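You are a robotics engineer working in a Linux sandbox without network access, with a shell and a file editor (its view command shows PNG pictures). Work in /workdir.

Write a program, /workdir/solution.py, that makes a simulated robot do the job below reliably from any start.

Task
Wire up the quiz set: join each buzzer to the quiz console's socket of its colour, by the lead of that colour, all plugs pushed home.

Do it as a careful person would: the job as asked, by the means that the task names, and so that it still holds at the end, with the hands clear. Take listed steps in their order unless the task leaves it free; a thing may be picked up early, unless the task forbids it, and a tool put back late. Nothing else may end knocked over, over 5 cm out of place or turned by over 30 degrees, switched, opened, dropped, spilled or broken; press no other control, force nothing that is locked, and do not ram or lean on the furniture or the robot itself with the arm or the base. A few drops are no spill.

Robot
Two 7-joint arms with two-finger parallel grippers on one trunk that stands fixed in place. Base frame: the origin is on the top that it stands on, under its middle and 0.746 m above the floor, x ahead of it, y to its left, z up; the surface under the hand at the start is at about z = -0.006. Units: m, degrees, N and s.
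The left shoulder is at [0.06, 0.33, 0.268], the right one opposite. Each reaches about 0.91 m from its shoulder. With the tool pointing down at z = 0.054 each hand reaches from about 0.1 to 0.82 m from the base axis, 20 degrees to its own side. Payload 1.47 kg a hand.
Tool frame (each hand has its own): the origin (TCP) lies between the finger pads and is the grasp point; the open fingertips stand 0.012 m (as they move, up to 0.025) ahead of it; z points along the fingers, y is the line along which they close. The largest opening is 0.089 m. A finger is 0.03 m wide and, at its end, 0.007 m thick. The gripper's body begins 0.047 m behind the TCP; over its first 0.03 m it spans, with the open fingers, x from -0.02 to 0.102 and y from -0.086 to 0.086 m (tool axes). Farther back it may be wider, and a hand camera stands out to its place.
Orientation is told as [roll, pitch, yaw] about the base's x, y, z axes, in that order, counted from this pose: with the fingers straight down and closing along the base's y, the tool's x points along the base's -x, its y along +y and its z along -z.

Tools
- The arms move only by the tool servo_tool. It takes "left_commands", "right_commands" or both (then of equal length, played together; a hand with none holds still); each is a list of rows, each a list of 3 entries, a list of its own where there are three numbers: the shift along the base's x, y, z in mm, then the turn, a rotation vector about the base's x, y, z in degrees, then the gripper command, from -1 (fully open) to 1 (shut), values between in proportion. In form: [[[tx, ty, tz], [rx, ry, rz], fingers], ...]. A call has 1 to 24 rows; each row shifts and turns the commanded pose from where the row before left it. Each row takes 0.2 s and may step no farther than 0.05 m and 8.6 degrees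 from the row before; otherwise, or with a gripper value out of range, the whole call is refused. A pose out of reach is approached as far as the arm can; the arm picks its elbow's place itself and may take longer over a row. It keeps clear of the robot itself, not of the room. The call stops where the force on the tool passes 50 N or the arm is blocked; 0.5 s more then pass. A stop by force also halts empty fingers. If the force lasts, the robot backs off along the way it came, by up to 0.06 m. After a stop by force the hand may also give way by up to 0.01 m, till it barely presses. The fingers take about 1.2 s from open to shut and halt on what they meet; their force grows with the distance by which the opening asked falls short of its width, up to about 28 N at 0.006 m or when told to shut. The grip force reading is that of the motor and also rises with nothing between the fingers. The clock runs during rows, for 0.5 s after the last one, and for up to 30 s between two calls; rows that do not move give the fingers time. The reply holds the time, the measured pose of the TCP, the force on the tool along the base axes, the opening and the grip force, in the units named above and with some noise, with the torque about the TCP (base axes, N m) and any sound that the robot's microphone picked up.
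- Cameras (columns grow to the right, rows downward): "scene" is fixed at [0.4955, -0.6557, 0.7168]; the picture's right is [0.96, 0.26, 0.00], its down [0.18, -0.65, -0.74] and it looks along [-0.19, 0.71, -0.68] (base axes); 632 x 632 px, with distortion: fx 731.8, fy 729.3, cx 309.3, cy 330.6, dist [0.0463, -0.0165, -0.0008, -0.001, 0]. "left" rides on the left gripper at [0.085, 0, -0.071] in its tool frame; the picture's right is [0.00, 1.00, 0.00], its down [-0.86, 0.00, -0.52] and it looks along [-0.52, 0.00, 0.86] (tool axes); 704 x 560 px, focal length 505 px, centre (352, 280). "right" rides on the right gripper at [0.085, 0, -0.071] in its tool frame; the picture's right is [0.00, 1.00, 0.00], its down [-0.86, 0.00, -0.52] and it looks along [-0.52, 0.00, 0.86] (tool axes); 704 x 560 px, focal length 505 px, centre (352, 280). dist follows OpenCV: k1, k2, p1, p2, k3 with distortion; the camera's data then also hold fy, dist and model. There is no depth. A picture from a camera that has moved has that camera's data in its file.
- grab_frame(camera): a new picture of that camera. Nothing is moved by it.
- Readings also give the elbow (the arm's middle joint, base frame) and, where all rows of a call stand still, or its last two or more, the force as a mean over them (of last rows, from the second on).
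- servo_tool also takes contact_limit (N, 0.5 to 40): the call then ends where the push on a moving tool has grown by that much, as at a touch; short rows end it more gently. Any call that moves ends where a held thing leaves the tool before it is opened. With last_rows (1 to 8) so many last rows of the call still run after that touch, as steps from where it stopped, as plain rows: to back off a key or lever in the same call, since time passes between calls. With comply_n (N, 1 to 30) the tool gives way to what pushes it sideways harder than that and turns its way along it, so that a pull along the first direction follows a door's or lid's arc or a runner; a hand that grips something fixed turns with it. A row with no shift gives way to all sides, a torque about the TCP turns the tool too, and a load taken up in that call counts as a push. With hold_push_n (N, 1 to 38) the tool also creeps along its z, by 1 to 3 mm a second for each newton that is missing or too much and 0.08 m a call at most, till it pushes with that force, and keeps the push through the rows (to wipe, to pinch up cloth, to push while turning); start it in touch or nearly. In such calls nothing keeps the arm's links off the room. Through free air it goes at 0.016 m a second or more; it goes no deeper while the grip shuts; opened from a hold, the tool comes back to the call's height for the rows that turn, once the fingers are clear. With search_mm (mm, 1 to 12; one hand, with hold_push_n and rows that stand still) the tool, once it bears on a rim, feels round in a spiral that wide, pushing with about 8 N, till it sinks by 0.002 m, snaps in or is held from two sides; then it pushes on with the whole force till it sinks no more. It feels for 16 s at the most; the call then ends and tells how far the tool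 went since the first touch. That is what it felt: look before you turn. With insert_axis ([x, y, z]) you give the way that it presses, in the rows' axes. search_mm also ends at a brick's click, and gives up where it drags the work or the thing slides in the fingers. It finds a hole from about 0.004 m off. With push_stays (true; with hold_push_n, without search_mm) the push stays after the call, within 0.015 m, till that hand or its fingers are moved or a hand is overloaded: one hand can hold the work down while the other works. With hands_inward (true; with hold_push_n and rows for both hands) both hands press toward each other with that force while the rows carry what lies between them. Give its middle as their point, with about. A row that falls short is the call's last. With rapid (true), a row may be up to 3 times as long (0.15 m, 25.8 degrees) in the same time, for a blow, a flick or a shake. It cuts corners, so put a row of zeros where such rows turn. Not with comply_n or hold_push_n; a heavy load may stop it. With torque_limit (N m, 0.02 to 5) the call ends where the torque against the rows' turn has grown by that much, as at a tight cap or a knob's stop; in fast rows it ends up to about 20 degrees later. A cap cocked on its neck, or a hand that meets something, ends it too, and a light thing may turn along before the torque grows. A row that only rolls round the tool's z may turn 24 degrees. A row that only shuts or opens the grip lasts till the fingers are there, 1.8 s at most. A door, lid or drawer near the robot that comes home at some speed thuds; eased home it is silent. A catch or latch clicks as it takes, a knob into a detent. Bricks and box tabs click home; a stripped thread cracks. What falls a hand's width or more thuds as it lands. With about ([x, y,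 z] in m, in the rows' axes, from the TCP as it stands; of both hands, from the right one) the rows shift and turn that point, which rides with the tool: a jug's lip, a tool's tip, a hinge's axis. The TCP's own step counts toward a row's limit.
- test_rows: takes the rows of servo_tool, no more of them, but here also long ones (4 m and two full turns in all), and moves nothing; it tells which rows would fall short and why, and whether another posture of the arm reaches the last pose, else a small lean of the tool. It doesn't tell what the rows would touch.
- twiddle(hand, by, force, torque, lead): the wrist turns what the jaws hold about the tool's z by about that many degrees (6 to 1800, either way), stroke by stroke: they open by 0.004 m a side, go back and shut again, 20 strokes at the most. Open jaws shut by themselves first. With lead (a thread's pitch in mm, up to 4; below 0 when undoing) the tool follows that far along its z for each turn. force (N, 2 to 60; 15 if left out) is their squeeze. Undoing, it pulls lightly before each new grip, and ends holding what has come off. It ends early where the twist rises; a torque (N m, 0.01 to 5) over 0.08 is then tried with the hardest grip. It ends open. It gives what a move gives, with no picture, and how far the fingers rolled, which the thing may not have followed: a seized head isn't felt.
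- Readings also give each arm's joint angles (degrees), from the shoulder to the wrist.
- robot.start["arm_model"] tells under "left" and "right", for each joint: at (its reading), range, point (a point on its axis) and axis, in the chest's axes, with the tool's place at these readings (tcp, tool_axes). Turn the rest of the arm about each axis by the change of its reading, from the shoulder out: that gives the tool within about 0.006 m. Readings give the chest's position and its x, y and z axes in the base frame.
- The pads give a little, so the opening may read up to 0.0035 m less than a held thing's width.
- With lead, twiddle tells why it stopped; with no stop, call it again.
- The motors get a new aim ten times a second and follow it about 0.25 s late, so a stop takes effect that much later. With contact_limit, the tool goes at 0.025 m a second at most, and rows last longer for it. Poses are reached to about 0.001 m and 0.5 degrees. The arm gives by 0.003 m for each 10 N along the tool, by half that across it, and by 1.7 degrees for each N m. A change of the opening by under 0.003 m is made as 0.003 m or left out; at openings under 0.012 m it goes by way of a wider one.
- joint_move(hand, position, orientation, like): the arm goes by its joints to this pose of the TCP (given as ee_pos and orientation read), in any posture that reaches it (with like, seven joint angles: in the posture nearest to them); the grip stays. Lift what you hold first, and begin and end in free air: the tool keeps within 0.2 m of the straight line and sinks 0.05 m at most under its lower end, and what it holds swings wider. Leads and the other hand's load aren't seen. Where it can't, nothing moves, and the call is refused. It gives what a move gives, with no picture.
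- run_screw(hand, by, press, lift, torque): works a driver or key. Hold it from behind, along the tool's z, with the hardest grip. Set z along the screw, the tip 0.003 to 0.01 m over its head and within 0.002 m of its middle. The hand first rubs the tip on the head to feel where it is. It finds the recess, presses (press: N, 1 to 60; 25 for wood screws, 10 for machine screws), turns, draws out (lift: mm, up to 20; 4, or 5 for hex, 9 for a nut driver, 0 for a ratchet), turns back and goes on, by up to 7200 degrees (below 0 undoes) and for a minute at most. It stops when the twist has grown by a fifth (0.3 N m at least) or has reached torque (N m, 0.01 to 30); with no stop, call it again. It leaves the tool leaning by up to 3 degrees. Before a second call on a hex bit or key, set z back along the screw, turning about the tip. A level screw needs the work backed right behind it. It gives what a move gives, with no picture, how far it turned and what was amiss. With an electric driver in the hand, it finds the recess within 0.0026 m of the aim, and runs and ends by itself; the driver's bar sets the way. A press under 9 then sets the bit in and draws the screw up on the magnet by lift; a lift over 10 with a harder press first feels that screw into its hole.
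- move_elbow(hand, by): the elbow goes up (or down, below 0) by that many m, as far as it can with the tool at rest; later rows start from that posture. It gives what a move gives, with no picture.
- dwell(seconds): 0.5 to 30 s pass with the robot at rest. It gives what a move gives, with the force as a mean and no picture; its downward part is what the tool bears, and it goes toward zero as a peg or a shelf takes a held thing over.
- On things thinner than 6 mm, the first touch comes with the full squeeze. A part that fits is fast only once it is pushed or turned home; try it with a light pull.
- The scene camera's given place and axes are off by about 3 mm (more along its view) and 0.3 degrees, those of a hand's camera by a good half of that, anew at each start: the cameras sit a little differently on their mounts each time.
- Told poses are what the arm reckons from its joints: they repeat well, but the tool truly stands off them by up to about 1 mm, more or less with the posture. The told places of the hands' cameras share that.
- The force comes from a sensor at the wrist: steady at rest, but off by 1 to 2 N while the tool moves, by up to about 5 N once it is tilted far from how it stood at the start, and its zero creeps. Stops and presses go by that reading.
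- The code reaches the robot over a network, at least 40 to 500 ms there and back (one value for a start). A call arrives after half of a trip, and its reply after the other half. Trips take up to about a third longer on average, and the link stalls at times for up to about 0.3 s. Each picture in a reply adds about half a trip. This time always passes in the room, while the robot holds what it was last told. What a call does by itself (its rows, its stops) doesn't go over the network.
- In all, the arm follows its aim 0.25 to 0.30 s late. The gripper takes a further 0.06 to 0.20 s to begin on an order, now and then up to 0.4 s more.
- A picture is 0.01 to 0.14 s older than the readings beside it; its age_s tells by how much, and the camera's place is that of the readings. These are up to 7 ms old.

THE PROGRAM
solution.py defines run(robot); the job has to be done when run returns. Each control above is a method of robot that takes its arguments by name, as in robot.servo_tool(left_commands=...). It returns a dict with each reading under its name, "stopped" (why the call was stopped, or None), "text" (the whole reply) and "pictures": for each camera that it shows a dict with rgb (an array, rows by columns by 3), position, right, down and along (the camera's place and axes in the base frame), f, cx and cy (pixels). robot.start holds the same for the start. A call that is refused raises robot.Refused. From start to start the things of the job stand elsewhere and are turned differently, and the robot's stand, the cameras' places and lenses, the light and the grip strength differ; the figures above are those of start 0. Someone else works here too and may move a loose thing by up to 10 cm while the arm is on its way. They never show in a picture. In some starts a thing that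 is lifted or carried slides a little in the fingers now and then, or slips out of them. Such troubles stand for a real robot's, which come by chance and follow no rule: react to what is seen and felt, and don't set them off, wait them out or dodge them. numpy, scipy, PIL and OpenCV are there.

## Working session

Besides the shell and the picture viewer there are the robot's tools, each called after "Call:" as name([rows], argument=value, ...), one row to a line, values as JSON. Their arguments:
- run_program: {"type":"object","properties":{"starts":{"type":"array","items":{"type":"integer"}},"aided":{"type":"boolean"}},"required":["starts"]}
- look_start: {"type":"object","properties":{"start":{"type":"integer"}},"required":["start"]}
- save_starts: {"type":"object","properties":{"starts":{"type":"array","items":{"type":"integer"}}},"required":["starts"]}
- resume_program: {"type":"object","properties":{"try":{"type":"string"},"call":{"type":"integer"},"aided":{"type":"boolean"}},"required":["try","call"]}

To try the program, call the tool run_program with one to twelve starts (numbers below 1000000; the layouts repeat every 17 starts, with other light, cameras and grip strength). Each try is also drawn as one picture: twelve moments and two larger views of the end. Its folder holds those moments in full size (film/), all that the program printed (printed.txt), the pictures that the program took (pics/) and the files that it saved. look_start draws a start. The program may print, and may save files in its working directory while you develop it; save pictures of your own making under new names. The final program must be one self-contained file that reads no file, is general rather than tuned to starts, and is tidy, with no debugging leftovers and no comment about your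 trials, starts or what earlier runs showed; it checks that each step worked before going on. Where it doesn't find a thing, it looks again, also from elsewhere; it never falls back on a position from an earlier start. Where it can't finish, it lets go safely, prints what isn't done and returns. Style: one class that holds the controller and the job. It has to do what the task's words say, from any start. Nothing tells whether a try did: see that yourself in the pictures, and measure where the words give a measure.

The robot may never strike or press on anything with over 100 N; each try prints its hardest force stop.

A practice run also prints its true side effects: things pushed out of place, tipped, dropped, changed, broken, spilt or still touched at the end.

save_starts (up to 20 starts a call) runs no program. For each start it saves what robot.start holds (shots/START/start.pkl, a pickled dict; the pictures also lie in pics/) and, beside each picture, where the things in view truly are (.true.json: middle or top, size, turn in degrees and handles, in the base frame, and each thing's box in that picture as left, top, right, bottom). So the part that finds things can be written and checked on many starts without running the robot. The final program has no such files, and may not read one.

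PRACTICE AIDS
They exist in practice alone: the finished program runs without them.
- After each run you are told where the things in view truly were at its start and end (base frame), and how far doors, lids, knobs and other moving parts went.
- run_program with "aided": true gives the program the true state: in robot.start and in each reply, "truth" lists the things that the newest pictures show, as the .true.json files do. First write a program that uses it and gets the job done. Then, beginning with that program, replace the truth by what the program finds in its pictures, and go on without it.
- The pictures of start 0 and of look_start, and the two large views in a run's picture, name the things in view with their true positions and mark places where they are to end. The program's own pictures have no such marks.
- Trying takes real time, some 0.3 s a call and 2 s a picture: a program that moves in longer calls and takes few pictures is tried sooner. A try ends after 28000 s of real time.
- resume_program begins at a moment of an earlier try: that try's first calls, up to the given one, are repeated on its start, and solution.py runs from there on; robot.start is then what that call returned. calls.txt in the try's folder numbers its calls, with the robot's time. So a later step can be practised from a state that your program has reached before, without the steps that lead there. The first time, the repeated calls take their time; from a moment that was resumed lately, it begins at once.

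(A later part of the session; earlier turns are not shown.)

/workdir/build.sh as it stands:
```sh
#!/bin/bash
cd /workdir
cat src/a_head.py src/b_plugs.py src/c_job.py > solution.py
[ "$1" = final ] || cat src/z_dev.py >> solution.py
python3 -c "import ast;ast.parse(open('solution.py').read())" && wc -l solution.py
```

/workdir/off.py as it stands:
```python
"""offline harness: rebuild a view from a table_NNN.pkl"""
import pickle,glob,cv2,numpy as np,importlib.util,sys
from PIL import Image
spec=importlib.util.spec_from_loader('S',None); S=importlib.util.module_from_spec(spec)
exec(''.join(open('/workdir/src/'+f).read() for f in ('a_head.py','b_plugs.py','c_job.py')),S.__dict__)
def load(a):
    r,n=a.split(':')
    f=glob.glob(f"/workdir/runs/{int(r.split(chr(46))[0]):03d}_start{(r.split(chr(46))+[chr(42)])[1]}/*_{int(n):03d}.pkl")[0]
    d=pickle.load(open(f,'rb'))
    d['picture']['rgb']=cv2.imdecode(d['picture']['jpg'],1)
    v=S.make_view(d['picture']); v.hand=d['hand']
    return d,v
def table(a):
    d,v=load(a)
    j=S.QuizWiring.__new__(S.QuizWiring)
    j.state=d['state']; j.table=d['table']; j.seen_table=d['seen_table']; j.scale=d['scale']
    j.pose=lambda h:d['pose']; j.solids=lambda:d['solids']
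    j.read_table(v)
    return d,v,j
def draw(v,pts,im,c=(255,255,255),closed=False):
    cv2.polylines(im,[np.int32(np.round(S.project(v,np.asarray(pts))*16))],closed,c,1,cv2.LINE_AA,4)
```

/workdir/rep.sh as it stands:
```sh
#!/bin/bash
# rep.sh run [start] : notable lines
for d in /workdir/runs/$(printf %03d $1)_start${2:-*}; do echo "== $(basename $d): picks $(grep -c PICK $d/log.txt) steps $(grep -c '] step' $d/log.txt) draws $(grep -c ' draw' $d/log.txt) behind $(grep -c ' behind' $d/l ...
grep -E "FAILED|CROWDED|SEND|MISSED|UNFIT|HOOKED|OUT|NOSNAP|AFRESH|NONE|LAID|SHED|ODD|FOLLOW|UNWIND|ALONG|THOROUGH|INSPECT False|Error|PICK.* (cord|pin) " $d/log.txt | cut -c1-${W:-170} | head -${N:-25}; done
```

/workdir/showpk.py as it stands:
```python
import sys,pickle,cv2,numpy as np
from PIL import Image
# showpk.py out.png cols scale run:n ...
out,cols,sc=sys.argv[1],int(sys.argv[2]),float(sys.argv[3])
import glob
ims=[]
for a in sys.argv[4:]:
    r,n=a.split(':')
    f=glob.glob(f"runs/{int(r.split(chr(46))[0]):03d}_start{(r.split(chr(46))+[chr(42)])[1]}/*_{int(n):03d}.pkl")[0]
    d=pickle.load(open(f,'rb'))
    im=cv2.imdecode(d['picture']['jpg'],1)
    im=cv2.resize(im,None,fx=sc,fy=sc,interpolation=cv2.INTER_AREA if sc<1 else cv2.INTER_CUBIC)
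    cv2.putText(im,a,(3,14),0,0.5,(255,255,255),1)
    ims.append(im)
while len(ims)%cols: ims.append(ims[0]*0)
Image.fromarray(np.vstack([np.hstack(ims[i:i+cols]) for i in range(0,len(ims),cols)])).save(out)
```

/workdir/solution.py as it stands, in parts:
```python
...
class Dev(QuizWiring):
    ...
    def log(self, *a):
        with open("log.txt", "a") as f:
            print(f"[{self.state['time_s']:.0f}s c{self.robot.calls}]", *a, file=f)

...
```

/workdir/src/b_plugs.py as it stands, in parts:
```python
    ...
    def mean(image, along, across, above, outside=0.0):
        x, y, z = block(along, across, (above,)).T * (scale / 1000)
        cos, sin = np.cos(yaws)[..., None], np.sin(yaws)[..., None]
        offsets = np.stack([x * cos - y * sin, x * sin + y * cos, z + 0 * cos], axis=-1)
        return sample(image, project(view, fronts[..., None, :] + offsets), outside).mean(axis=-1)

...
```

```bash
cd /workdir && cut -c1-190 runs/021_start104/log.txt | head -40; ./build.sh dev
```

```text
[672s c0] survey 
[686s c4]   tuck left 0.27 -> 0.12 
[686s c5]  look#80 l
[693s c8]  look#81 r
[696s c10]  look#82 r r(0.431,-0.081;-23|1.6)
[696s c10]   ALONG
[698s c12]  look#83 r
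[705s c15]   FOLLOW [('red', array([423.7, -80.6,  -5.8]), 87)]
[705s c15] step r red cord (313,-38,18|0,0,304) None 3.62
[712s c18]  look#85 r
[720s c23] PICK#85 ok r red cord (310,-37,18|0,0,304) None o20 c3.6  dz 0.4 w 4.1
[733s c28]   LAID (253,57,112|0,0,318)
[734s c30]  look#86 r r(0.352,-0.044;-60|2.0)
[734s c30]   ALONG
[742s c33]  look#87 l r(0.354,-0.045;-61|2.2)
[742s c33] step r red barrel (342,-22,18|0,0,299) console 1.18
[751s c36]  look#88 r r(0.351,-0.044;-61|2.0)
[759s c41] PICK#88 ok r red barrel (338,-21,18|0,0,299) ('console', 0) o27 c0.9  dz -0.2 w 15.3
[763s c42]   draw 59.8
[773s c44]   grip#89 ok  prior [-26.1  -0.8  16.9] fit [-28.1  -0.7  16.5] -1.6 true [-29.5   0.8  17.9] 0 F1
[793s c54]   push in it sank [34.4 -0.4 -0.5] snap peak 20
[806s c59]   seat#90 blue buzzer 0.6 true -4.2
[808s c61]   seat#91 green buzzer 0.9 true -5.7
[814s c64]   seat#92 green console 0.1 true 1.4
[814s c64]   seat#92 blue console 0.1 true 1.2
[814s c64]   seat#92 red console 0.1 true 2.0
[814s c64]   seat#92 yellow console 0.0 true 1.8
[817s c66]   seat#93 yellow buzzer 0.1 true 2.3
[818s c68]   seat#94 red buzzer 0.1 true 2.1
[818s c68] INSPECT True
[821s c69] END real 217
1814 solution.py
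```

Call:
run_program(starts=[104,103,102,106,107,109], aided=true)

```text
start 104: the program ran to its end; ended at 499 s after 271 calls; force stops 0; side effects: none; picture: runs/022_start104/film.png
truly, at the start (base frame, m): yellow lead middle [0.238, 0.098, -0.004]; yellow plug middle [0.32, 0.118, 0.0], turned -28.0 degrees; yellow plug middle [0.364, 0.216, 0.0], turned -45.0 degrees; red lead middle [0.264, -0.022, -0.001]; red plug middle [0.341, 0.014, 0.0], turned -49.0 degrees; red plug middle [0.401, 0.081, 0.0], turned -45.0 degrees; blue lead middle [0.269, -0.1, -0.004]; blue plug middle [0.395, -0.048, 0.0], turned -74.0 degrees; blue plug middle [0.403, -0.127, 0.0], turned -84.0 degrees; green lead middle [0.26, -0.266, -0.004]; green plug middle [0.386, -0.277, 0.0], turned -124.0 degrees; green plug middle [0.377, -0.357, 0.0], turned -105.0 degrees
truly, at the end (base frame, m): yellow lead middle [0.324, 0.089, 0.004]; yellow plug middle [0.449, 0.033, 0.023], turned -85.0 degrees; yellow plug middle [0.44, 0.155, 0.023], turned -85.0 degrees; red lead middle [0.321, 0.118, 0.008]; red plug middle [0.453, -0.019, 0.023], turned -87.0 degrees; red plug middle [0.429, 0.29, 0.023], turned -85.0 degrees; blue lead middle [0.351, -0.214, 0.007]; blue plug middle [0.458, -0.07, 0.023], turned -85.0 degrees; blue plug middle [0.483, -0.378, 0.023], turned -86.0 degrees; green lead middle [0.335, -0.202, 0.003]; green plug middle [0.462, -0.121, 0.023], turned -85.0 degrees
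All eight plugs are home.

start 103: the program ran to its end; ended at 741 s after 385 calls; force stops 0; side effects: none; picture: runs/022_start103/film.png
truly, at the start (base frame, m): yellow lead middle [0.727, 0.207, -0.004]; yellow plug middle [0.667, 0.12, 0.001], turned -174.0 degrees; yellow plug middle [0.758, 0.04, 0.001], turned -172.0 degrees; red lead middle [0.429, 0.122, -0.003]; red plug middle [0.445, -0.011, 0.001], turned -158.0 degrees; red plug middle [0.51, 0.018, 0.001], turned -156.0 degrees; blue lead middle [0.295, 0.11, -0.003]; blue plug middle [0.382, 0.018, 0.001], turned -155.0 degrees; blue plug middle [0.328, -0.019, 0.001], turned -150.0 degrees; green lead middle [0.187, 0.157, -0.002]; green plug middle [0.18, 0.043, 0.001], turned 141.0 degrees; green plug middle [0.136, 0.031, 0.001], turned 178.0 degrees
truly, at the end (base frame, m): yellow lead middle [0.579, 0.049, 0.006]; yellow plug middle [0.516, -0.087, 0.022], turned -175.0 degrees; yellow plug middle [0.645, -0.075, 0.022], turned -175.0 degrees; red lead middle [0.577, 0.009, 0.011]; red plug middle [0.469, -0.091, 0.022], turned -175.0 degrees; red plug middle [0.779, -0.063, 0.022], turned -175.0 degrees; blue lead middle [0.28, 0.005, 0.007]; blue plug middle [0.422, -0.095, 0.022], turned -175.0 degrees; blue plug middle [0.112, -0.12, 0.022], turned -176.0 degrees; green lead middle [0.3, 0.012, 0.005]; green plug middle [0.375, -0.099, 0.022], turned -175.0 degrees; green plug middle [0.246, -0.109, 0.022], turned -175.0 degrees
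All eight plugs are home.

start 102: the program ran to its end; ended at 683 s after 356 calls; force stops 0; side effects: none; picture: runs/022_start102/film.png
truly, at the start (base frame, m): yellow lead middle [0.247, 0.342, -0.004]; yellow plug middle [0.393, 0.335, 0.001], turned -73.0 degrees; yellow plug middle [0.351, 0.408, 0.001], turned -93.0 degrees; red lead middle [0.338, 0.21, -0.004]; red plug middle [0.461, 0.197, 0.001], turned -89.0 degrees; red plug middle [0.484, 0.216, 0.001], turned -92.0 degrees; blue lead middle [0.215, 0.04, -0.001]; blue plug middle [0.35, 0.103, 0.001], turned -76.0 degrees; blue plug middle [0.319, 0.047, 0.001], turned -68.0 degrees; green lead middle [0.25, -0.051, -0.003]; green plug middle [0.405, -0.118, 0.001], turned -111.0 degrees; green plug middle [0.31, -0.119, 0.001], turned -120.0 degrees
truly, at the end (base frame, m): yellow lead middle [0.357, 0.224, 0.005]; yellow plug middle [0.492, 0.17, 0.022], turned -93.0 degrees; yellow plug middle [0.497, 0.299, 0.022], turned -93.0 degrees; red lead middle [0.375, 0.282, 0.006]; red plug middle [0.49, 0.123, 0.022], turned -93.0 degrees; red plug middle [0.503, 0.434, 0.022], turned -92.0 degrees; blue lead middle [0.365, -0.075, 0.007]; blue plug middle [0.488, 0.075, 0.022], turned -92.0 degrees; blue plug middle [0.472, -0.235, 0.022], turned -93.0 degrees; green lead middle [0.357, -0.055, 0.004]; green plug middle [0.486, 0.028, 0.022], turned -93.0 degrees; green plug middle [0.478, -0.101, 0.022], turned -93.0 degrees
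All eight plugs are home.

start 106: the program ran to its end; ended at 697 s after 339 calls; force stops 0; side effects: none; picture: runs/022_start106/film.png
truly, at the start (base frame, m): red lead middle [0.334, -0.012, -0.007]; red plug middle [0.444, -0.083, -0.002], turned -111.0 degrees; red plug middle [0.469, -0.018, -0.002], turned -110.0 degrees; blue lead middle [0.236, -0.295, -0.007]; blue plug middle [0.343, -0.277, -0.002], turned -99.0 degrees; blue plug middle [0.373, -0.304, -0.002], turned -83.0 degrees; green lead middle [0.267, -0.533, -0.007]; green plug middle [0.396, -0.423, -0.002], turned -65.0 degrees; green plug middle [0.364, -0.528, -0.002], turned -42.0 degrees
truly, at the end (base frame, m): yellow lead middle [0.355, 0.0, 0.002]; yellow plug middle [0.486, 0.052, 0.019], turned -95.0 degrees; red lead middle [0.37, 0.038, 0.0]; red plug middle [0.498, 0.186, 0.019], turned -95.0 degrees; blue lead middle [0.341, -0.314, 0.001]; blue plug middle [0.468, -0.171, 0.019], turned -95.0 degrees; blue plug middle [0.441, -0.481, 0.019], turned -95.0 degrees; green lead middle [0.381, -0.224, 0.022]; green plug middle [0.464, -0.218, 0.019], turned -95.0 degrees; green plug middle [0.452, -0.347, 0.019], turned -95.0 degrees
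All eight plugs are home.

start 107: the program ran to its end; ended at 680 s after 362 calls; force stops 0; side effects: none; picture: runs/022_start107/film.png
truly, at the start (base frame, m): yellow lead middle [0.27, 0.429, 0.002]; yellow plug middle [0.389, 0.309, 0.007], turned -128.0 degrees; yellow plug middle [0.344, 0.406, 0.007], turned -145.0 degrees; red lead middle [0.239, 0.158, 0.004]; red plug middle [0.363, 0.154, 0.007], turned -70.0 degrees; red plug middle [0.362, 0.189, 0.007], turned -88.0 degrees; blue lead middle [0.241, 0.02, 0.002]; blue plug middle [0.377, 0.056, 0.007], turned -87.0 degrees; blue plug middle [0.364, -0.065, 0.007], turned -96.0 degrees; green lead middle [0.219, -0.164, 0.002]; green plug middle [0.305, -0.131, 0.007], turned -94.0 degrees; green plug middle [0.374, -0.14, 0.007], turned -64.0 degrees
truly, at the end (base frame, m): yellow lead middle [0.332, 0.234, 0.01]; yellow plug middle [0.453, 0.149, 0.029], turned -96.0 degrees; yellow plug middle [0.466, 0.275, 0.029], turned -96.0 degrees; red lead middle [0.344, 0.266, 0.014]; red plug middle [0.448, 0.1, 0.029], turned -96.0 degrees; red plug middle [0.48, 0.409, 0.029], turned -96.0 degrees; blue lead middle [0.308, -0.087, 0.014]; blue plug middle [0.443, 0.051, 0.029], turned -96.0 degrees; blue plug middle [0.41, -0.257, 0.029], turned -96.0 degrees; green lead middle [0.322, -0.056, 0.012]; green plug middle [0.424, -0.123, 0.029], turned -96.0 degrees; green plug middle [0.438, 0.003, 0.029], turned -96.0 degrees
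All eight plugs are home.

start 109: the program ran to its end; ended at 2597 s after 1109 calls; force stops 0; side effects: none; picture: runs/022_start109/film.png
truly, at the start (base frame, m): yellow lead middle [0.268, 0.39, -0.004]; yellow plug middle [0.413, 0.344, 0.001], turned -82.0 degrees; yellow plug middle [0.38, 0.443, 0.001], turned -92.0 degrees; red lead middle [0.211, 0.219, -0.004]; red plug middle [0.284, 0.117, 0.001], turned -119.0 degrees; red plug middle [0.341, 0.186, 0.001], turned -126.0 degrees; blue lead middle [0.239, -0.033, -0.001]; blue plug middle [0.35, 0.039, 0.001], turned -71.0 degrees; blue plug middle [0.373, -0.027, 0.001], turned -75.0 degrees; green lead middle [0.27, -0.164, -0.002]; green plug middle [0.369, -0.084, 0.002], turned -78.0 degrees; green plug middle [0.419, -0.22, 0.001], turned -105.0 degrees
truly, at the end (base frame, m): yellow lead middle [0.361, 0.239, 0.004]; yellow plug middle [0.492, 0.285, 0.022], turned -93.0 degrees; red lead middle [0.379, 0.274, 0.004]; red plug middle [0.499, 0.42, 0.022], turned -93.0 degrees; blue lead middle [0.361, -0.081, 0.005]; blue plug middle [0.467, -0.249, 0.022], turned 87.0 degrees; green lead middle [0.358, -0.063, 0.004]; green plug middle [0.48, 0.014, 0.022], turned -93.0 degrees; green plug middle [0.473, -0.115, 0.022], turned -93.0 degrees
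All eight plugs are home.
```

```bash
cd /workdir; for s in 104 103 102 106 107; do N=14 W=150 ./rep.sh 22 $s; done; grep -h tuck runs/022*/log.txt | awk '{print $5,$7,$8}' | tr '\n' '|'
```

```text
== 022_start104: picks 10 steps 13 draws 2 behind 0 surveys 2 [499s c271] END real 889
[310s c173] PICK#25 FAILED r green barrel (367,-255,18|0,0,324) ('console', 0) o21 c0.9  dz 2.1 w 45.6
[378s c212]   ALONG
[383s c215]   FOLLOW [('red', array([445.8, -89.3,  -6.1]), 79)]
[398s c223] PICK#34 ok r red cord (317,-44,18|0,0,304) None o20 c3.7  dz 0.4 w 4.1
[412s c228]   LAID (229,22,112|0,0,321)
== 022_start103: picks 10 steps 12 draws 3 behind 6 surveys 1 [741s c385] END real 1172
[430s c225] PICK#29 ok r blue pin (428,-51,20|0,0,310) None o20 c2.7  dz 0.0 w 6.1
[444s c230]   LAID (323,-62,115|0,0,275)
[575s c297]   ALONG
[591s c306] PICK#38 ok l red pin (530,0,20|0,0,316) None o20 c2.8  dz 0.6 w 6.1
[607s c312]   LAID (593,-36,114|0,0,275)
== 022_start102: picks 11 steps 14 draws 1 behind 4 surveys 2 [683s c356] END real 1099
[298s c155] PICK#25 ok l blue pin (374,118,19|0,0,18) None o14 c2.8  dz -0.2 w 6.1
[312s c161]   LAID (443,98,114|0,0,-3)
[389s c210] PICK#30 ok l red cord (385,188,20|0,0,31) None o20 c2.8  dz 0.1 w 3.4
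[403s c215]   MISSED left (281,197,114|0,0,24) at (286,198,114|1,-1,25) [  59  -38  -32  166  -26   50 -105] []
[403s c215]   LAID (286,198,114|1,-1,25)
[416s c219]   MISSED left (318,375,286|1,13,357) at (311,374,288|0,14,356) [-30 -34  17 134   5  92 159] []
[548s c285]   ALONG
[565s c295] PICK#39 ok r blue cord (258,-48,19|0,0,355) None o20 c3.2  dz -0.3 w 3.4
[581s c300]   LAID (359,-167,114|0,0,329)
== 022_start106: picks 11 steps 13 draws 3 behind 3 surveys 1 [697s c339] END real 1044
[504s c243] PICK#30 ok r green pin (417,-418,16|0,0,16) None o14 c2.7  dz 0.1 w 6.0
[518s c248]   LAID (412,-294,111|0,0,-5)
[532s c257] PICK#32 ok r green pin (396,-308,16|0,0,5) None o14 c3.6  dz 0.7 w 5.6
[545s c263]   LAID (412,-293,110|0,0,-4)
[546s c265]   ALONG
[564s c275] PICK#35 ok r green cord (282,-318,16|0,0,13) None o20 c3.4  dz -0.1 w 3.2
[572s c276]   SEND right {'contact_limit': 11} LIMIT heard None F [ 3.3 -6.6 -2.2] w 0.0032
[581s c281]   LAID (328,-251,109|0,0,26)
== 022_start107: picks 9 steps 10 draws 3 behind 5 surveys 2 [680s c362] END real 1009
[205s c123]   seat#17 yellow buzzer NONE true 12.2
[268s c153]   SEND right {'contact_limit': 11} LIMIT heard None F [ 4.7 -2.5 -0.6] w 0.0144
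[366s c197]   UNWIND right [ 112   14 -133  125   12   65 -142] [ -64  -14   43  125   10   65 -141] (462,-454,240|0,0,295) (462,-455,239|0,0,295) Non
[475s c246]   ALONG
[504s c258]   SEND left {'contact_limit': 11} LIMIT heard None F [ 7.   1.4 -3.3] w 0.0144
[516s c263]   LAID (366,232,120|1,0,-6)
[620s c317] INSPECT False
[653s c344]   behind green console 2.2 NOSNAP peak 43
[661s c349] INSPECT False
0.46 0.14 |0.36 0.20 |0.36 0.23 |-0.16 -0.16 |-0.27 -0.13 |-0.41 -0.22 |-0.38 -0.14 |-0.15 -0.15 |-0.17 -0.17 |-0.16 -0.15 |-0.19 -0.19 |-0.56 -0.11 |0.14 -0.01 |-0.38 -0.23 |0.53 0.06 |-0.38 -0.13 |0.40 0.18 |0.42 0.18 |-0.36 -0.23 |-0.57 -0.37 |-0.55 -0.12 |0.86 0.10 |-0.44 -0.16 |0.69 0.19 |-0.33 -0.07 |-0.53 -0.11 |0.37 0.24 |-0.56 -0.10 |-0.43 -0.26 |-0.46 -0.15 |0.89 0.17 |0.40 0.20 |0.38 0.17 |-0.52 -0.24 |0.34 0.26 |0.36 0.10 |-0.46 -0.17 |-0.49 -0.23 |-0.40 -0.18 |0.35 0.01 |-0.53 -0.13 |0.36 0.27 |0.33 0.25 |-0.62 -0.17 |0.51 0.14 |-0.23 -0.12 |0.37 0.13 |-0.36 -0.11 |
```

```bash
cd /workdir && grep -E "PICK|push|SEND|MISSED|UNFIT|HOOK|AFRESH|behind|INSPECT|NONE" runs/022_start109/log.txt | cut -c1-140 | head -100
```

```text
[46s c29] PICK#10 ok r green barrel (404,-220,22|0,0,345) ('buzzer', 0) o26 c0.7  dz -1.9 w 14.0
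[58s c31]   grip#11 UNFIT  prior [-20.1   0.   18.6] fit [-20.1   0.   18.6] 0.0 true [-18.8  -0.2  19.1] 0 F0
[85s c45] PICK#13 ok r blue barrel (339,30,20|0,0,379) ('console', 0) o26 c0.7  dz 0.2 w 14.0
[96s c47]   grip#14 UNFIT  prior [-20.1   0.   16.4] fit [-20.1   0.   16.4] 0.0 true [-18.3  -0.9  19.2] 0 F0
[128s c66] PICK#18 ok l blue barrel (365,55,20|0,0,-3) ('console', 0) o26 c0.8  dz 1.8 w 14.0
[154s c77]   push in it sank [28.2  0.1  0. ] snap peak 23
[172s c87] PICK#20 ok r green barrel (385,-219,19|0,0,357) ('buzzer', 0) o26 c1.0  dz 0.3 w 14.0
[184s c89]   grip#21 UNFIT  prior [-20.1   0.   16.4] fit [-20.1   0.   16.4] 0.0 true [-18.9  -0.2  18.7] 0 F1
[216s c108] PICK#25 ok l yellow barrel (397,341,19|0,0,8) ('console', 0) o26 c1.1  dz 1.6 w 14.0
[247s c120]   push in it sank [19.5  0.4  0.7] nosnap peak 25
[272s c140]   behind yellow console 9.0 snap peak 23
[287s c151] PICK#30 ok l green barrel (383,-186,19|0,0,-2) ('buzzer', 0) o26 c1.1  dz 2.9 w 14.0
[320s c169]   push in it sank [29.5 -0.5 -0.2] snap peak 24
[338s c179] PICK#32 ok r blue barrel (366,-31,19|0,0,353) ('buzzer', 0) o26 c1.0  dz 0.6 w 14.0
[355s c181]   grip#33 UNFIT  prior [-20.1   0.   16.3] fit [-20.1   0.   16.3] 0.0 true [-19.6  -0.6  19.6] 0 F0
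[386s c195] PICK#35 ok r green barrel (357,-85,19|0,0,361) ('console', 0) o26 c1.0  dz 0.5 w 14.0
[398s c197]   grip#36 UNFIT  prior [-20.1   0.   16.3] fit [-20.1   0.   16.3] 0.0 true [-17.2   0.   19. ] 11 F0
[425s c212] PICK#38 ok l green barrel (396,24,20|0,0,-1) ('console', 0) o26 c0.8  dz 2.1 w 14.0
[449s c224]   push in it sank [20.1 -0.6  0.3] nosnap peak 24
[469s c239]   SEND left {} the held thing left the tool; the commanded pose is now the measured o heard None F [-1.2 -2.6  0. ] w 0.0076
[480s c248]   behind green console 9.2 snap peak 24
[496s c256] PICK#41 ok r blue barrel (395,-39,20|0,0,360) ('buzzer', 0) o26 c0.9  dz 0.2 w 14.0
[512s c258]   grip#42 UNFIT  prior [-20.1   0.   16.5] fit [-20.1   0.   16.5] 0.0 true [-18.4   0.1  19.2] 1 F0
[544s c272] PICK#44 ok r blue barrel (407,-68,20|0,0,394) ('buzzer', 0) o26 c1.3  dz 0.4 w 14.0
[559s c274]   grip#45 UNFIT  prior [-20.1   0.   16.4] fit [-20.1   0.   16.4] 0.0 true [-17.9   0.5  19.6] 9 F0
[591s c288] PICK#47 ok r blue barrel (426,-27,20|0,0,416) ('buzzer', 0) o26 c2.2  dz 0.3 w 14.0
[609s c291]   grip#48 UNFIT  prior [-28.2   0.   16.5] fit [-28.2   0.   16.5] 0.0 true [-24.7   0.3  20. ] 9 F0
[642s c306] PICK#50 ok r blue barrel (415,-28,20|0,0,413) ('buzzer', 0) o26 c2.3  dz 0.2 w 14.0
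[660s c309]   grip#51 UNFIT  prior [-24.2   0.   16.7] fit [-24.2   0.   16.7] 0.0 true [-20.9  -0.1  19.5] 9 F0
[703s c326] PICK#53 ok l red barrel (271,125,20|0,0,-29) ('console', 0) o26 c0.7  dz 1.0 w 14.0
[736s c342]   push in it sank [27.1 -0.   2.2] snap peak 23
[768s c355] PICK#56 ok l yellow barrel (375,426,20|0,0,61) ('buzzer', 0) o26 c0.8  dz 0.0 w 14.0
[800s c369]   push in it sank [18.5 -0.9 -2.3] nosnap peak 27
[826s c389]   behind yellow buzzer 8.7 snap peak 30
[843s c398] PICK#59 ok r blue barrel (408,-24,20|0,0,416) ('buzzer', 0) o26 c2.6  dz 0.0 w 14.0
[861s c401]   grip#60 UNFIT  prior [-20.1   0.   17.1] fit [-20.1   0.   17.1] 0.0 true [-14.2   0.6  17.4] 13 F1
[904s c418] PICK#62 ok r blue barrel (413,-34,20|0,0,405) ('buzzer', 0) o26 c2.7  dz 0.3 w 14.0
[922s c421]   grip#63 UNFIT  prior [-20.1   0.   16.9] fit [-20.1   0.   16.9] 0.0 true [-11.4   0.4  16.5] 16 F1
[956s c436] PICK#65 ok r blue barrel (416,-32,20|0,0,404) ('buzzer', 0) o26 c3.1  dz 0.2 w 14.0
[974s c439]   grip#66 UNFIT  prior [-17.6   0.   16.9] fit [-17.6   0.   16.9] 0.0 true [-7.6  0.5 15.2] 18 F1
[1034s c463] PICK#70 ok l red barrel (356,200,20|0,0,325) ('buzzer', 0) o26 c0.7  dz 0.8 w 14.0
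[1065s c474]   push in it sank [20.6  0.6  0.3] nosnap peak 24
[1089s c493]   behind red buzzer 8.3 snap peak 25
[1110s c503] PICK#73 ok r blue barrel (420,-35,20|0,0,61) ('buzzer', 0) o26 c3.5  dz -0.4 w 14.0
[1128s c506]   grip#74 UNFIT  prior [-20.1   0.   17.3] fit [-20.1   0.   17.3] 0.0 true [-7.6 -1.7 13.5] 23 F1
[1160s c521] PICK#76 ok r blue barrel (411,-50,20|0,0,58) ('buzzer', 0) o26 c3.8  dz 0.2 w 14.0
[1176s c523]   grip#77 UNFIT  prior [-20.1   0.   16.5] fit [-20.1   0.   16.5] 0.0 true [-6.9 -1.4 12.7] 23 F1
[1210s c538] PICK#79 ok r blue barrel (409,-86,20|0,0,54) ('buzzer', 0) o20 c4.2  dz 0.2 w 14.0
[1225s c540]   grip#80 UNFIT  prior [-17.6   0.   16.6] fit [-17.6   0.   16.6] 0.0 true [-8.6 -1.4 16.2] 17 F1
[1265s c556] PICK#82 ok l blue barrel (372,-89,20|0,0,54) None o26 c4.2  dz 2.1 w 14.0
[1288s c570] PICK#84 ok l blue barrel (407,-75,20|0,0,30) None o26 c4.5  dz 2.4 w 14.0
[1313s c584] PICK#86 ok l blue barrel (410,-35,20|0,0,43) None o26 c4.8  dz 2.2 w 14.0
[1353s c601] PICK#88 ok r blue barrel (410,-73,20|0,0,393) ('buzzer', 0) o26 c4.5  dz 0.1 w 14.0
[1368s c603]   grip#89 UNFIT  prior [-20.1   0.   16.6] fit [-20.1   0.   16.6] 0.0 true [-9.8 -0.7 14.5] 20 F1
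[1400s c617] PICK#91 ok r blue barrel (417,-37,20|0,0,397) ('buzzer', 0) o26 c4.9  dz 0.0 w 14.0
[1417s c619]   grip#92 UNFIT  prior [-20.1   0.   16.7] fit [-20.1   0.   16.7] 0.0 true [-8.2  0.1 13.6] 22 F1
[1460s c637] PICK#94 ok l blue barrel (428,-36,20|0,0,43) None o26 c5.5  dz 2.3 w 14.0
[1488s c652] PICK#96 ok l blue barrel (407,-39,20|0,0,39) None o26 c5.7  dz 2.2 w 14.0
[1516s c667] PICK#98 ok l blue barrel (423,-29,20|0,0,39) None o26 c6.0  dz 2.2 w 14.0
[1551s c684] PICK#100 ok r blue barrel (441,-31,20|0,0,391) ('buzzer', 0) o26 c5.5  dz 0.3 w 14.0
[1568s c686]   grip#101 UNFIT  prior [-20.1   0.   16.5] fit [-20.1   0.   16.5] 0.0 true [-13.   -0.7  15.8] 16 F1
[1604s c701] PICK#103 ok l blue barrel (425,-34,20|0,0,40) None o26 c6.6  dz 2.2 w 14.0
[1637s c717] PICK#105 ok r blue barrel (413,-37,20|0,0,406) ('buzzer', 0) o20 c6.4  dz 0.5 w 14.0
[1655s c720]   grip#106 UNFIT  prior [-24.2   0.   16.5] fit [-24.2   0.   16.5] 0.0 true [-9.7 -0.2 12.9] 24 F1
[1707s c740] PICK#109 ok r blue barrel (423,-38,20|0,0,424) ('buzzer', 0) o26 c7.0  dz 0.1 w 14.0
[1723s c742]   grip#110 UNFIT  prior [-24.2   0.   17.1] fit [-24.2   0.   17.1] 0.0 true [-11.1  -1.6  13. ] 24 F2
[1756s c757] PICK#112 ok r blue barrel (421,-39,20|0,0,385) ('buzzer', 0) o26 c6.6  dz 0.3 w 14.0
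[1772s c759]   grip#113 UNFIT  prior [-20.1   0.   17. ] fit [-20.1   0.   17. ] 0.0 true [-5.7 -0.1 12.8] 25 F2
[1817s c778] PICK#116 ok l blue barrel (420,-44,20|0,0,52) None o26 c7.4  dz 2.0 w 13.5
[1845s c793] PICK#118 ok l blue barrel (434,-34,20|0,0,36) None o26 c7.7  dz 2.1 w 14.0
[1878s c810] PICK#120 ok r blue barrel (396,-69,20|0,0,359) ('buzzer', 0) o26 c7.1  dz 0.1 w 14.0
[1893s c812]   grip#121 UNFIT  prior [-20.1   0.   16.7] fit [-20.1   0.   16.7] 0.0 true [-11.4  -0.6  14.1] 22 F2
[1927s c827] PICK#123 ok l blue pin (416,-85,20|0,0,43) None o14 c8.4  dz 2.3 w 5.9
[1957s c843] PICK#125 ok r blue barrel (416,-80,20|0,0,389) ('buzzer', 0) o20 c7.9  dz 0.8 w 14.0
[1972s c845]   grip#126 UNFIT  prior [-20.1   0.   16.6] fit [-20.1   0.   16.6] 0.0 true [-5.9 -1.4 12.9] 26 F2
[2008s c861] PICK#128 ok l blue barrel (411,-76,20|0,0,36) None o26 c8.5  dz 2.2 w 14.0
[2040s c876] PICK#130 ok r blue barrel (427,-40,20|0,0,379) ('buzzer', 0) o20 c8.2  dz -0.1 w 14.0
[2057s c878]   grip#131 UNFIT  prior [-20.1   0.   16.9] fit [-20.1   0.   16.9] 0.0 true [-11.1  -0.   13.6] 23 F1
[2097s c895] PICK#134 ok l blue barrel (433,-43,20|0,0,60) None o26 c9.0  dz 2.5 w 14.0
[2129s c911] PICK#136 ok r blue barrel (398,-38,20|0,0,355) ('buzzer', 0) o26 c8.6  dz 0.2 w 14.0
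[2145s c913]   grip#137 UNFIT  prior [-17.6   0.   16.4] fit [-17.6   0.   16.4] 0.0 true [-8.8  0.2 14.3] 21 F2
[2181s c929] PICK#139 ok l blue barrel (417,-72,19|0,0,46) None o26 c9.5  dz 2.5 w 13.5
[2206s c944] PICK#141 ok l blue barrel (442,-43,19|0,0,45) None o20 c10.1  dz 2.4 w 14.0
[2236s c959] PICK#143 ok r blue barrel (418,-62,19|0,0,339) ('buzzer', 0) o26 c9.1  dz 0.3 w 14.0
[2252s c961]   grip#144 UNFIT  prior [-20.1   0.   16.4] fit [-20.1   0.   16.4] 0.0 true [-18.2   0.1  19. ] 9 F2
[2301s c979] PICK#147 ok r blue barrel (415,-64,20|0,0,410) ('buzzer', 0) o26 c9.9  dz 0.5 w 14.0
[2317s c981]   grip#148 UNFIT  prior [-20.1   0.   16.5] fit [-20.1   0.   16.5] 0.0 true [-9.3  0.3 14.4] 22 F1
[2358s c995]   MISSED right (410,-68,129|0,0,403) at (411,-68,129|0,0,390) [-106   -2  142  132    2   46 -175] ['row 17: joint 7 at its end
[2359s c996]   MISSED right (410,-68,129|0,0,403) at (411,-68,129|0,0,391) [-106   -2  142  132    2   46 -176] ['row 1: joint 7 at its end 
[2362s c998]   MISSED right (403,-80,90|0,0,410) at (411,-68,129|0,0,391) [-106   -2  142  132    2   46 -176] ['row 1: joint 7 at its end (
[2362s c998] PICK#151 FAILED r blue barrel (403,-80,20|0,0,410) ('buzzer', 0) o26 c10.3  dz 109.0 w 26.5
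[2395s c1014] PICK#153 ok l blue barrel (402,-72,20|0,0,48) None o26 c10.6  dz 2.2 w 14.0
[2418s c1028] PICK#155 ok l blue cord (301,-137,20|0,0,-1) None o20 c11.5  dz 2.4 w 3.5
[2466s c1048] PICK#159 ok l blue cord (395,-48,20|0,0,83) None o20 c11.7  dz 2.2 w 4.1
[2506s c1064] PICK#161 ok r blue barrel (240,111,20|0,0,420) ('buzzer', 0) o26 c10.9  dz 0.2 w 14.0
[2546s c1076]   push in it sank [15.   0.5 -1.2] nosnap peak 25
[2570s c1096]   behind blue buzzer 15.4 snap peak 24
[2595s c1108] INSPECT True
```

```bash
cd /workdir && head -12 runs/022_start109/log.txt | cut -c1-170; grep "grip#" runs/022_start109/log.txt | grep -v UNFIT; cat t_grip.py; python3 showpk.py view/a.png 2 1 22.109:11 22.109:14 22.109:19 22.109:74
```

```text
[4s c2]   tuck left 0.69 -> 0.19 
[21s c15] sockets: n 8 scale 1.007 table {'right': -4.0, 'left': -3.8} row yaw -2.7 {'left': [441.0, 508.0], 'right': [466.0, -439.0]}
[21s c15]     sock ('green', 'buzzer') {'r': [478.3, -119.4, 24.0]} yaw -2.7 r 13.39
[21s c15]     sock ('blue', 'buzzer') {'r': [471.8, -254.4, 24.1]} yaw -2.8 r 13.43
[21s c15]     sock ('red', 'console') {'r': [490.0, 104.3, 24.3]} yaw -2.7 r 13.43
[21s c15]     sock ('yellow', 'console') {'r': [492.1, 151.6, 24.4]} yaw -2.7 r 13.37
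[21s c15]     sock ('green', 'console') {'r': [485.6, 9.4, 24.2]} yaw -2.7 r 13.36
[21s c15]     sock ('blue', 'console') {'r': [487.7, 56.8, 24.3]} yaw -2.7 r 13.43
[21s c15]     sock ('red', 'buzzer') {'l': [502.6, 415.9, 24.8]} yaw -2.6 r 13.28
[21s c15]     sock ('yellow', 'buzzer') {'l': [496.2, 281.8, 24.0]} yaw -2.8 r 13.30
[21s c15] survey 
[23s c17]  look#7 l r(0.345,0.185;-36|2.2) r(0.289,0.118;-29|2.2) y(0.419,0.346;8|2.3) y(0.386,0.444;-1|2.0)
[138s c68]   grip#19 ok  prior [-20.1   0.   17.9] fit [-19.4  -0.2  18.1] -0.5 true [-21.5   1.9  21. ] -1 F0
[231s c110]   grip#26 ok  prior [-20.1  -0.2  17.7] fit [-19.1  -0.4  17.7] 0.2 true [-20.4   1.2  20.7] 0 F0
[298s c153]   grip#31 ok  prior [-20.1  -0.4  18.9] fit [-19.1  -0.3  19. ] -0.7 true [-21.1   1.6  21.7] 0 F0
[434s c214]   grip#39 ok  prior [-20.1  -0.3  18.3] fit [-17.8  -0.6  18.4] 8.5 true [-19.1   1.7  20.3] 9 F0
[717s c328]   grip#54 ok  prior [-20.1  -0.6  16.2] fit [-18.9  -0.3  16.8] 0.9 true [-22.4   2.   20.4] 0 F0
[783s c357]   grip#57 ok  prior [-20.1  -0.3  16.9] fit [-17.9  -0.6  17.3] 0.6 true [-20.9   3.5  17.7] 0 F0
[1051s c465]   grip#71 ok  prior [-20.1  -0.6  16.5] fit [-20.1  -0.6  17.3] -0.1 true [-20.4   1.2  20.5] 0 F0
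[2531s c1067]   grip#162 ok  prior [-20.1   0.   16.6] fit [-20.6  -4.2  17.6] -4.6 true [-18.4   0.3  19.7] 0 F1
from off import *
import os,time
globals().update({k:v for k,v in vars(S).items() if not k.startswith('__')})
def cases(first):
    for f in sorted(glob.glob('runs/*/grip_*.pkl')):
        if int(f[5:8])<first: continue
        d=pickle.load(open(f,'rb'))
        d['picture']['rgb']=cv2.imdecode(d['picture']['jpg'],1)
        v=make_view(d['picture']); pose=d['pose']; axes=tool_axes(pose)
        ts=[t for t in d['truth'] or () if t['name']==d['colour']+' plug']
        if not ts: continue
        t=min(ts,key=lambda t:np.linalg.norm(np.array(t['centre'])-pose[:3]))
        yaw,p=(t['yaw']+90)*DEG,(t['tilt']-90)*DEG
        ax=heading(yaw)*np.cos(p)+UP*np.sin(p)
        if ax@axes[:,0]>0: ax=-ax
        fr=(np.array(t['centre'])+0.005*d['scale']*ax-pose[:3])@axes
        bias=d['seen_table'].get(d['hand'],d['table'])-d['table']
        yield f[5:8]+'.'+f.split('start')[1].split('/')[0]+':'+f[-7:-4],d,v,fr,np.arcsin((ax@axes)[2]),bias
if __name__=='__main__':
    errs=[];ims=[];qs=[]
    for name,d,v,fr,pitch,bias in cases(int(sys.argv[1])):
        axes=tool_axes(d['pose']); t0=time.time()
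        prior=d['prior'][0]
        fit,dip,q=fit_held(v,d['colour'],d['pose'],prior,np.arcsin(d['prior'][1][2]),d['scale'])
        e=(fit-bias*axes[2]-fr)*1000; ep=(dip-pitch)/DEG
        errs.append([*e,ep]); qs.append(q)
        if abs(ep)>2.5 or abs(e[2])>1.8 or abs(e[0])>3 or q<0.45:
            print(name,d['hand'][0],d['colour'],np.round(e,1),'pitch %.1f true %.1f q %.2f'%(dip/DEG,pitch/DEG,q),'dprior',np.round((fit-prior)*1000,1))
            im=np.uint8(np.clip(v.rgb*1.6,0,255)).copy()
            px=outline_pixels(v,(d['pose'][:3]+axes@fit)[None],(axes@held_axes(dip))[None],d['scale'],OUTLINE)[0,:,0]
            im=cv2.resize(im[290:560,290:414],None,fx=2,fy=2,interpolation=cv2.INTER_CUBIC)
            for p in (px-[290,290]+0.25)*2: cv2.circle(im,tuple(np.int32(np.round(p))),1,(255,255,255),-1)
            cv2.putText(im,name,(3,14),0,0.5,(255,255,255),1); ims.append(im)
    errs=np.array(errs); ok=abs(errs[:,3])<15
    print(len(errs),'mean',errs[ok].mean(0).round(2),'std',errs[ok].std(0).round(2),'q',np.percentile(qs,[0,2,5,25,50]).round(2))
    ims=ims[:12]
    while len(ims)%6: ims.append(ims[0]*0)
    if ims: Image.fromarray(np.vstack([np.hstack(ims[i:i+6]) for i in range(0,len(ims),6)])).save('view/a.png')
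```

View /workdir/view/a.png

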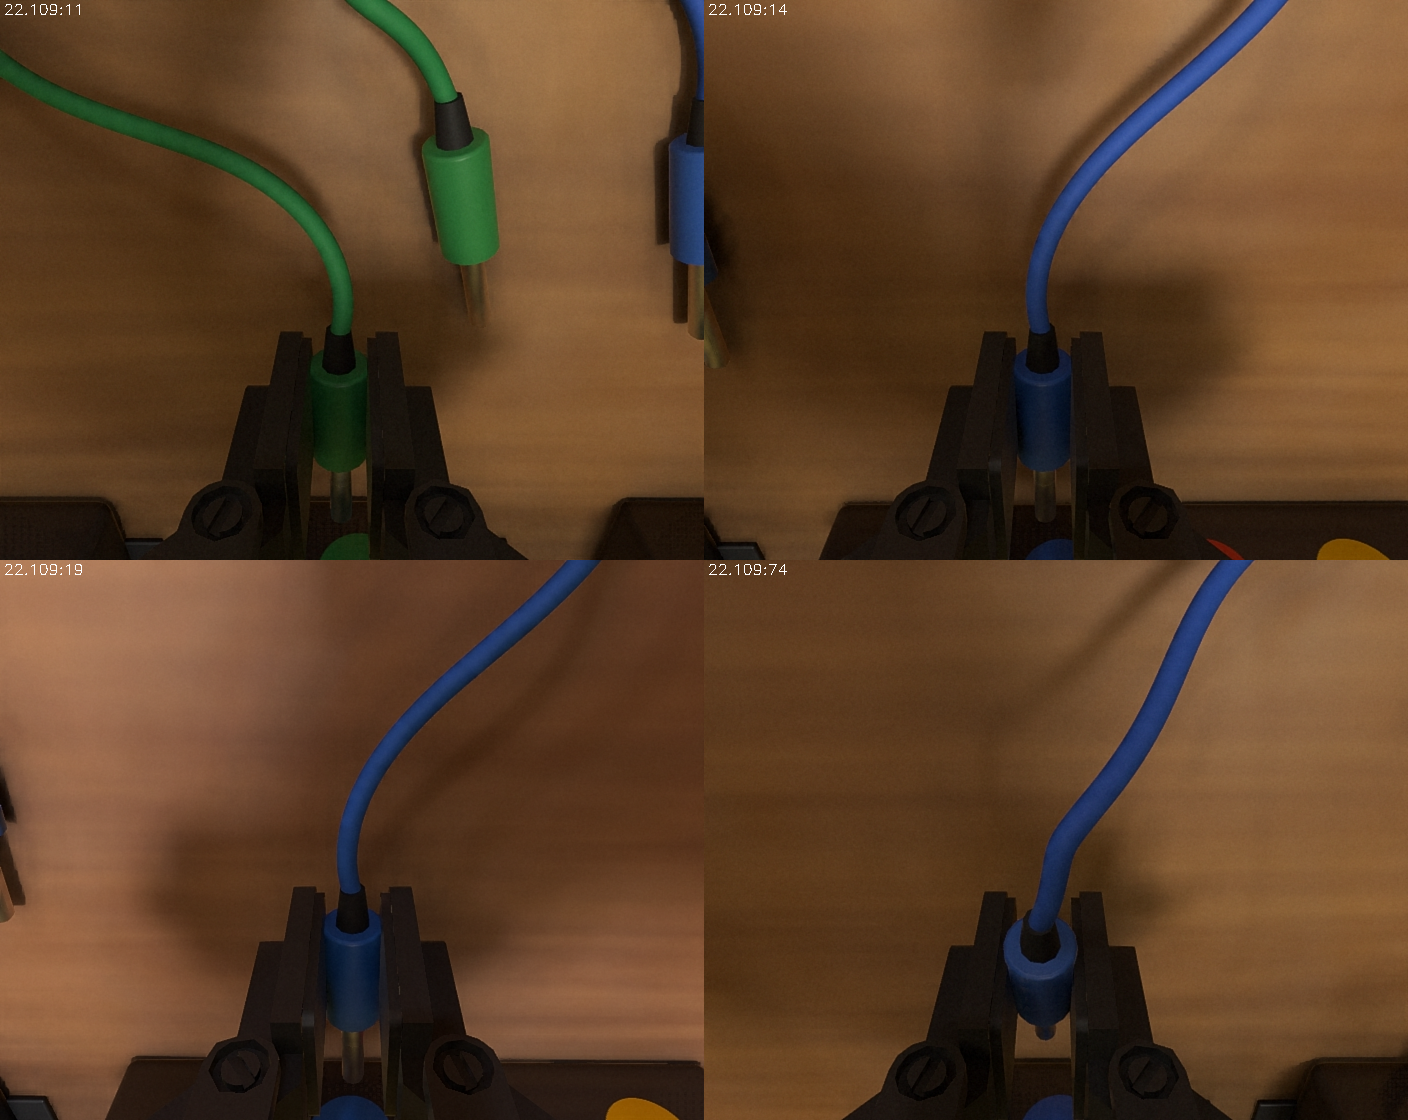

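```bash
cd /workdir
python3 - <<'E'
import glob,re,numpy as np
out=[]
for f in sorted(glob.glob('runs/0[12]*/log.txt')):
    if int(f[5:8])<15: continue
    h=None;e={'l':[],'r':[]};dz={'l':[],'r':[]}
    for l in open(f):
        m=re.search(r'PICK#\d+ ok (\w).* dz (\S+)',l)
        if m: h=m[1]; dz[h].append(float(m[2]))
        m=re.search(r'grip#\d+ ok.*fit \[(.*?)\].*true \[(.*?)\]',l)
        if m and h: e[h].append(np.array(m[1].split(),float)-np.array(m[2].split(),float))
    print(f[5:-8],*[f"{k} {np.median(v,0).round(1)} dz {np.median(dz[k]):.1f}" for k,v in e.items() if v])
    out+=[np.median(v,0) for v in e.values() if v]
print(np.mean(out,0),np.std(out,0))
E
```

```text
015_start11 l [0.6 1.8 1.1] dz 0.0 r [-0.3  1.  -2.6] dz 0.3
015_start12 l [-0.8 -0.8 -1.6] dz 0.1 r [ 0.1 -0.8 -0.9] dz 0.4
015_start13 l [ 1.   1.1 -2.1] dz 0.2 r [ 0.5 -2.5  0.7] dz 0.3
015_start14 l [0.9 1.9 1.2] dz 0.2 r [-2.3 -0.6  3.1] dz 0.4
015_start8 l [ 1.6 -0.4 -1.4] dz 0.3 r [-1.6 -1.7 -2.8] dz 0.1
015_start9 l [-1.1 -0.6  0.9] dz 0.4 r [-0.9 -0.9 -1.8] dz 0.2
016_start9 l [-11.3  -0.4   0.9] dz 0.2
017_start9
018_start9 l [-0.4 -1.2  0.8] dz 0.3
019_start10 l [-0.1 -1.4 -0.6] dz 0.4 r [-0.8  0.4 -0.9] dz 0.2
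019_start15 l [-0.7  0.4  1.4] dz 0.2 r [ 0.5 -1.5 -1.2] dz -0.1
019_start16 l [-0.6 -1.3  0.4] dz 0.2 r [-1.3 -2.6 -1.7] dz 0.2
019_start25 l [0. 0. 2.] dz 0.1 r [ 1.2 -3.3 -0.2] dz 0.5
019_start26 l [0.7 0.1 1.3] dz 0.2 r [ 0.5 -0.5 -0.1] dz 0.2
019_start3 l [ 1.3 -1.2 -1.9] dz 0.0 r [-1.2  0.2  1.3] dz 0.2
020_start102 l [-0.9 -0.2  3.1] dz 0.2 r [ 0.8 -2.8 -1.7] dz 0.3
020_start103 l [ 1.6 -0.6 -2.6] dz 0.2 r [-2.1  0.8 -1.1] dz 0.2
020_start104 l [-0.5 -1.1 -0.4] dz 0.2 r [ 1.8 -1.1 -1.1] dz 0.2
020_start106 l [ 0.7 -1.   2.4] dz 0.1 r [ 1.2 -1.5 -1.5] dz 0.1
020_start107 l [-1.8  0.3  3.1] dz 0.4 r [-0.6 -1.   0.5] dz 0.4
020_start108 l [ 1.1 -1.8 -1. ] dz -0.3 r [-0.5 -2.4  0.1] dz 0.6
021_start104 r [ 1.4 -1.5 -1.4] dz 0.1
022_start102 l [-1.3 -0.5  3.7] dz 0.1 r [ 0.7 -2.4 -2. ] dz 0.1
022_start103 l [ 0.7 -0.5 -2.8] dz 0.2 r [-3.   0.9 -0.2] dz 0.1
022_start104 l [-0.6 -0.8  0.4] dz 0.3 r [ 3.4 -1.6 -2.3] dz 0.2
022_start106 l [ 0.9 -1.2  2.2] dz 0.0 r [ 1.4 -1.5 -2.4] dz 0.4
022_start107 l [-1.1  0.   3.2] dz 0.2 r [ 0.4 -1.4 -0.2] dz 0.4
022_start109 l [ 2.  -2.1 -2.9] dz 2.2 r [-2.2 -4.5 -2.1] dz 0.2
[-0.22058824 -0.87058824 -0.2254902 ] [2.01312304 1.23042223 1.80512268]
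```

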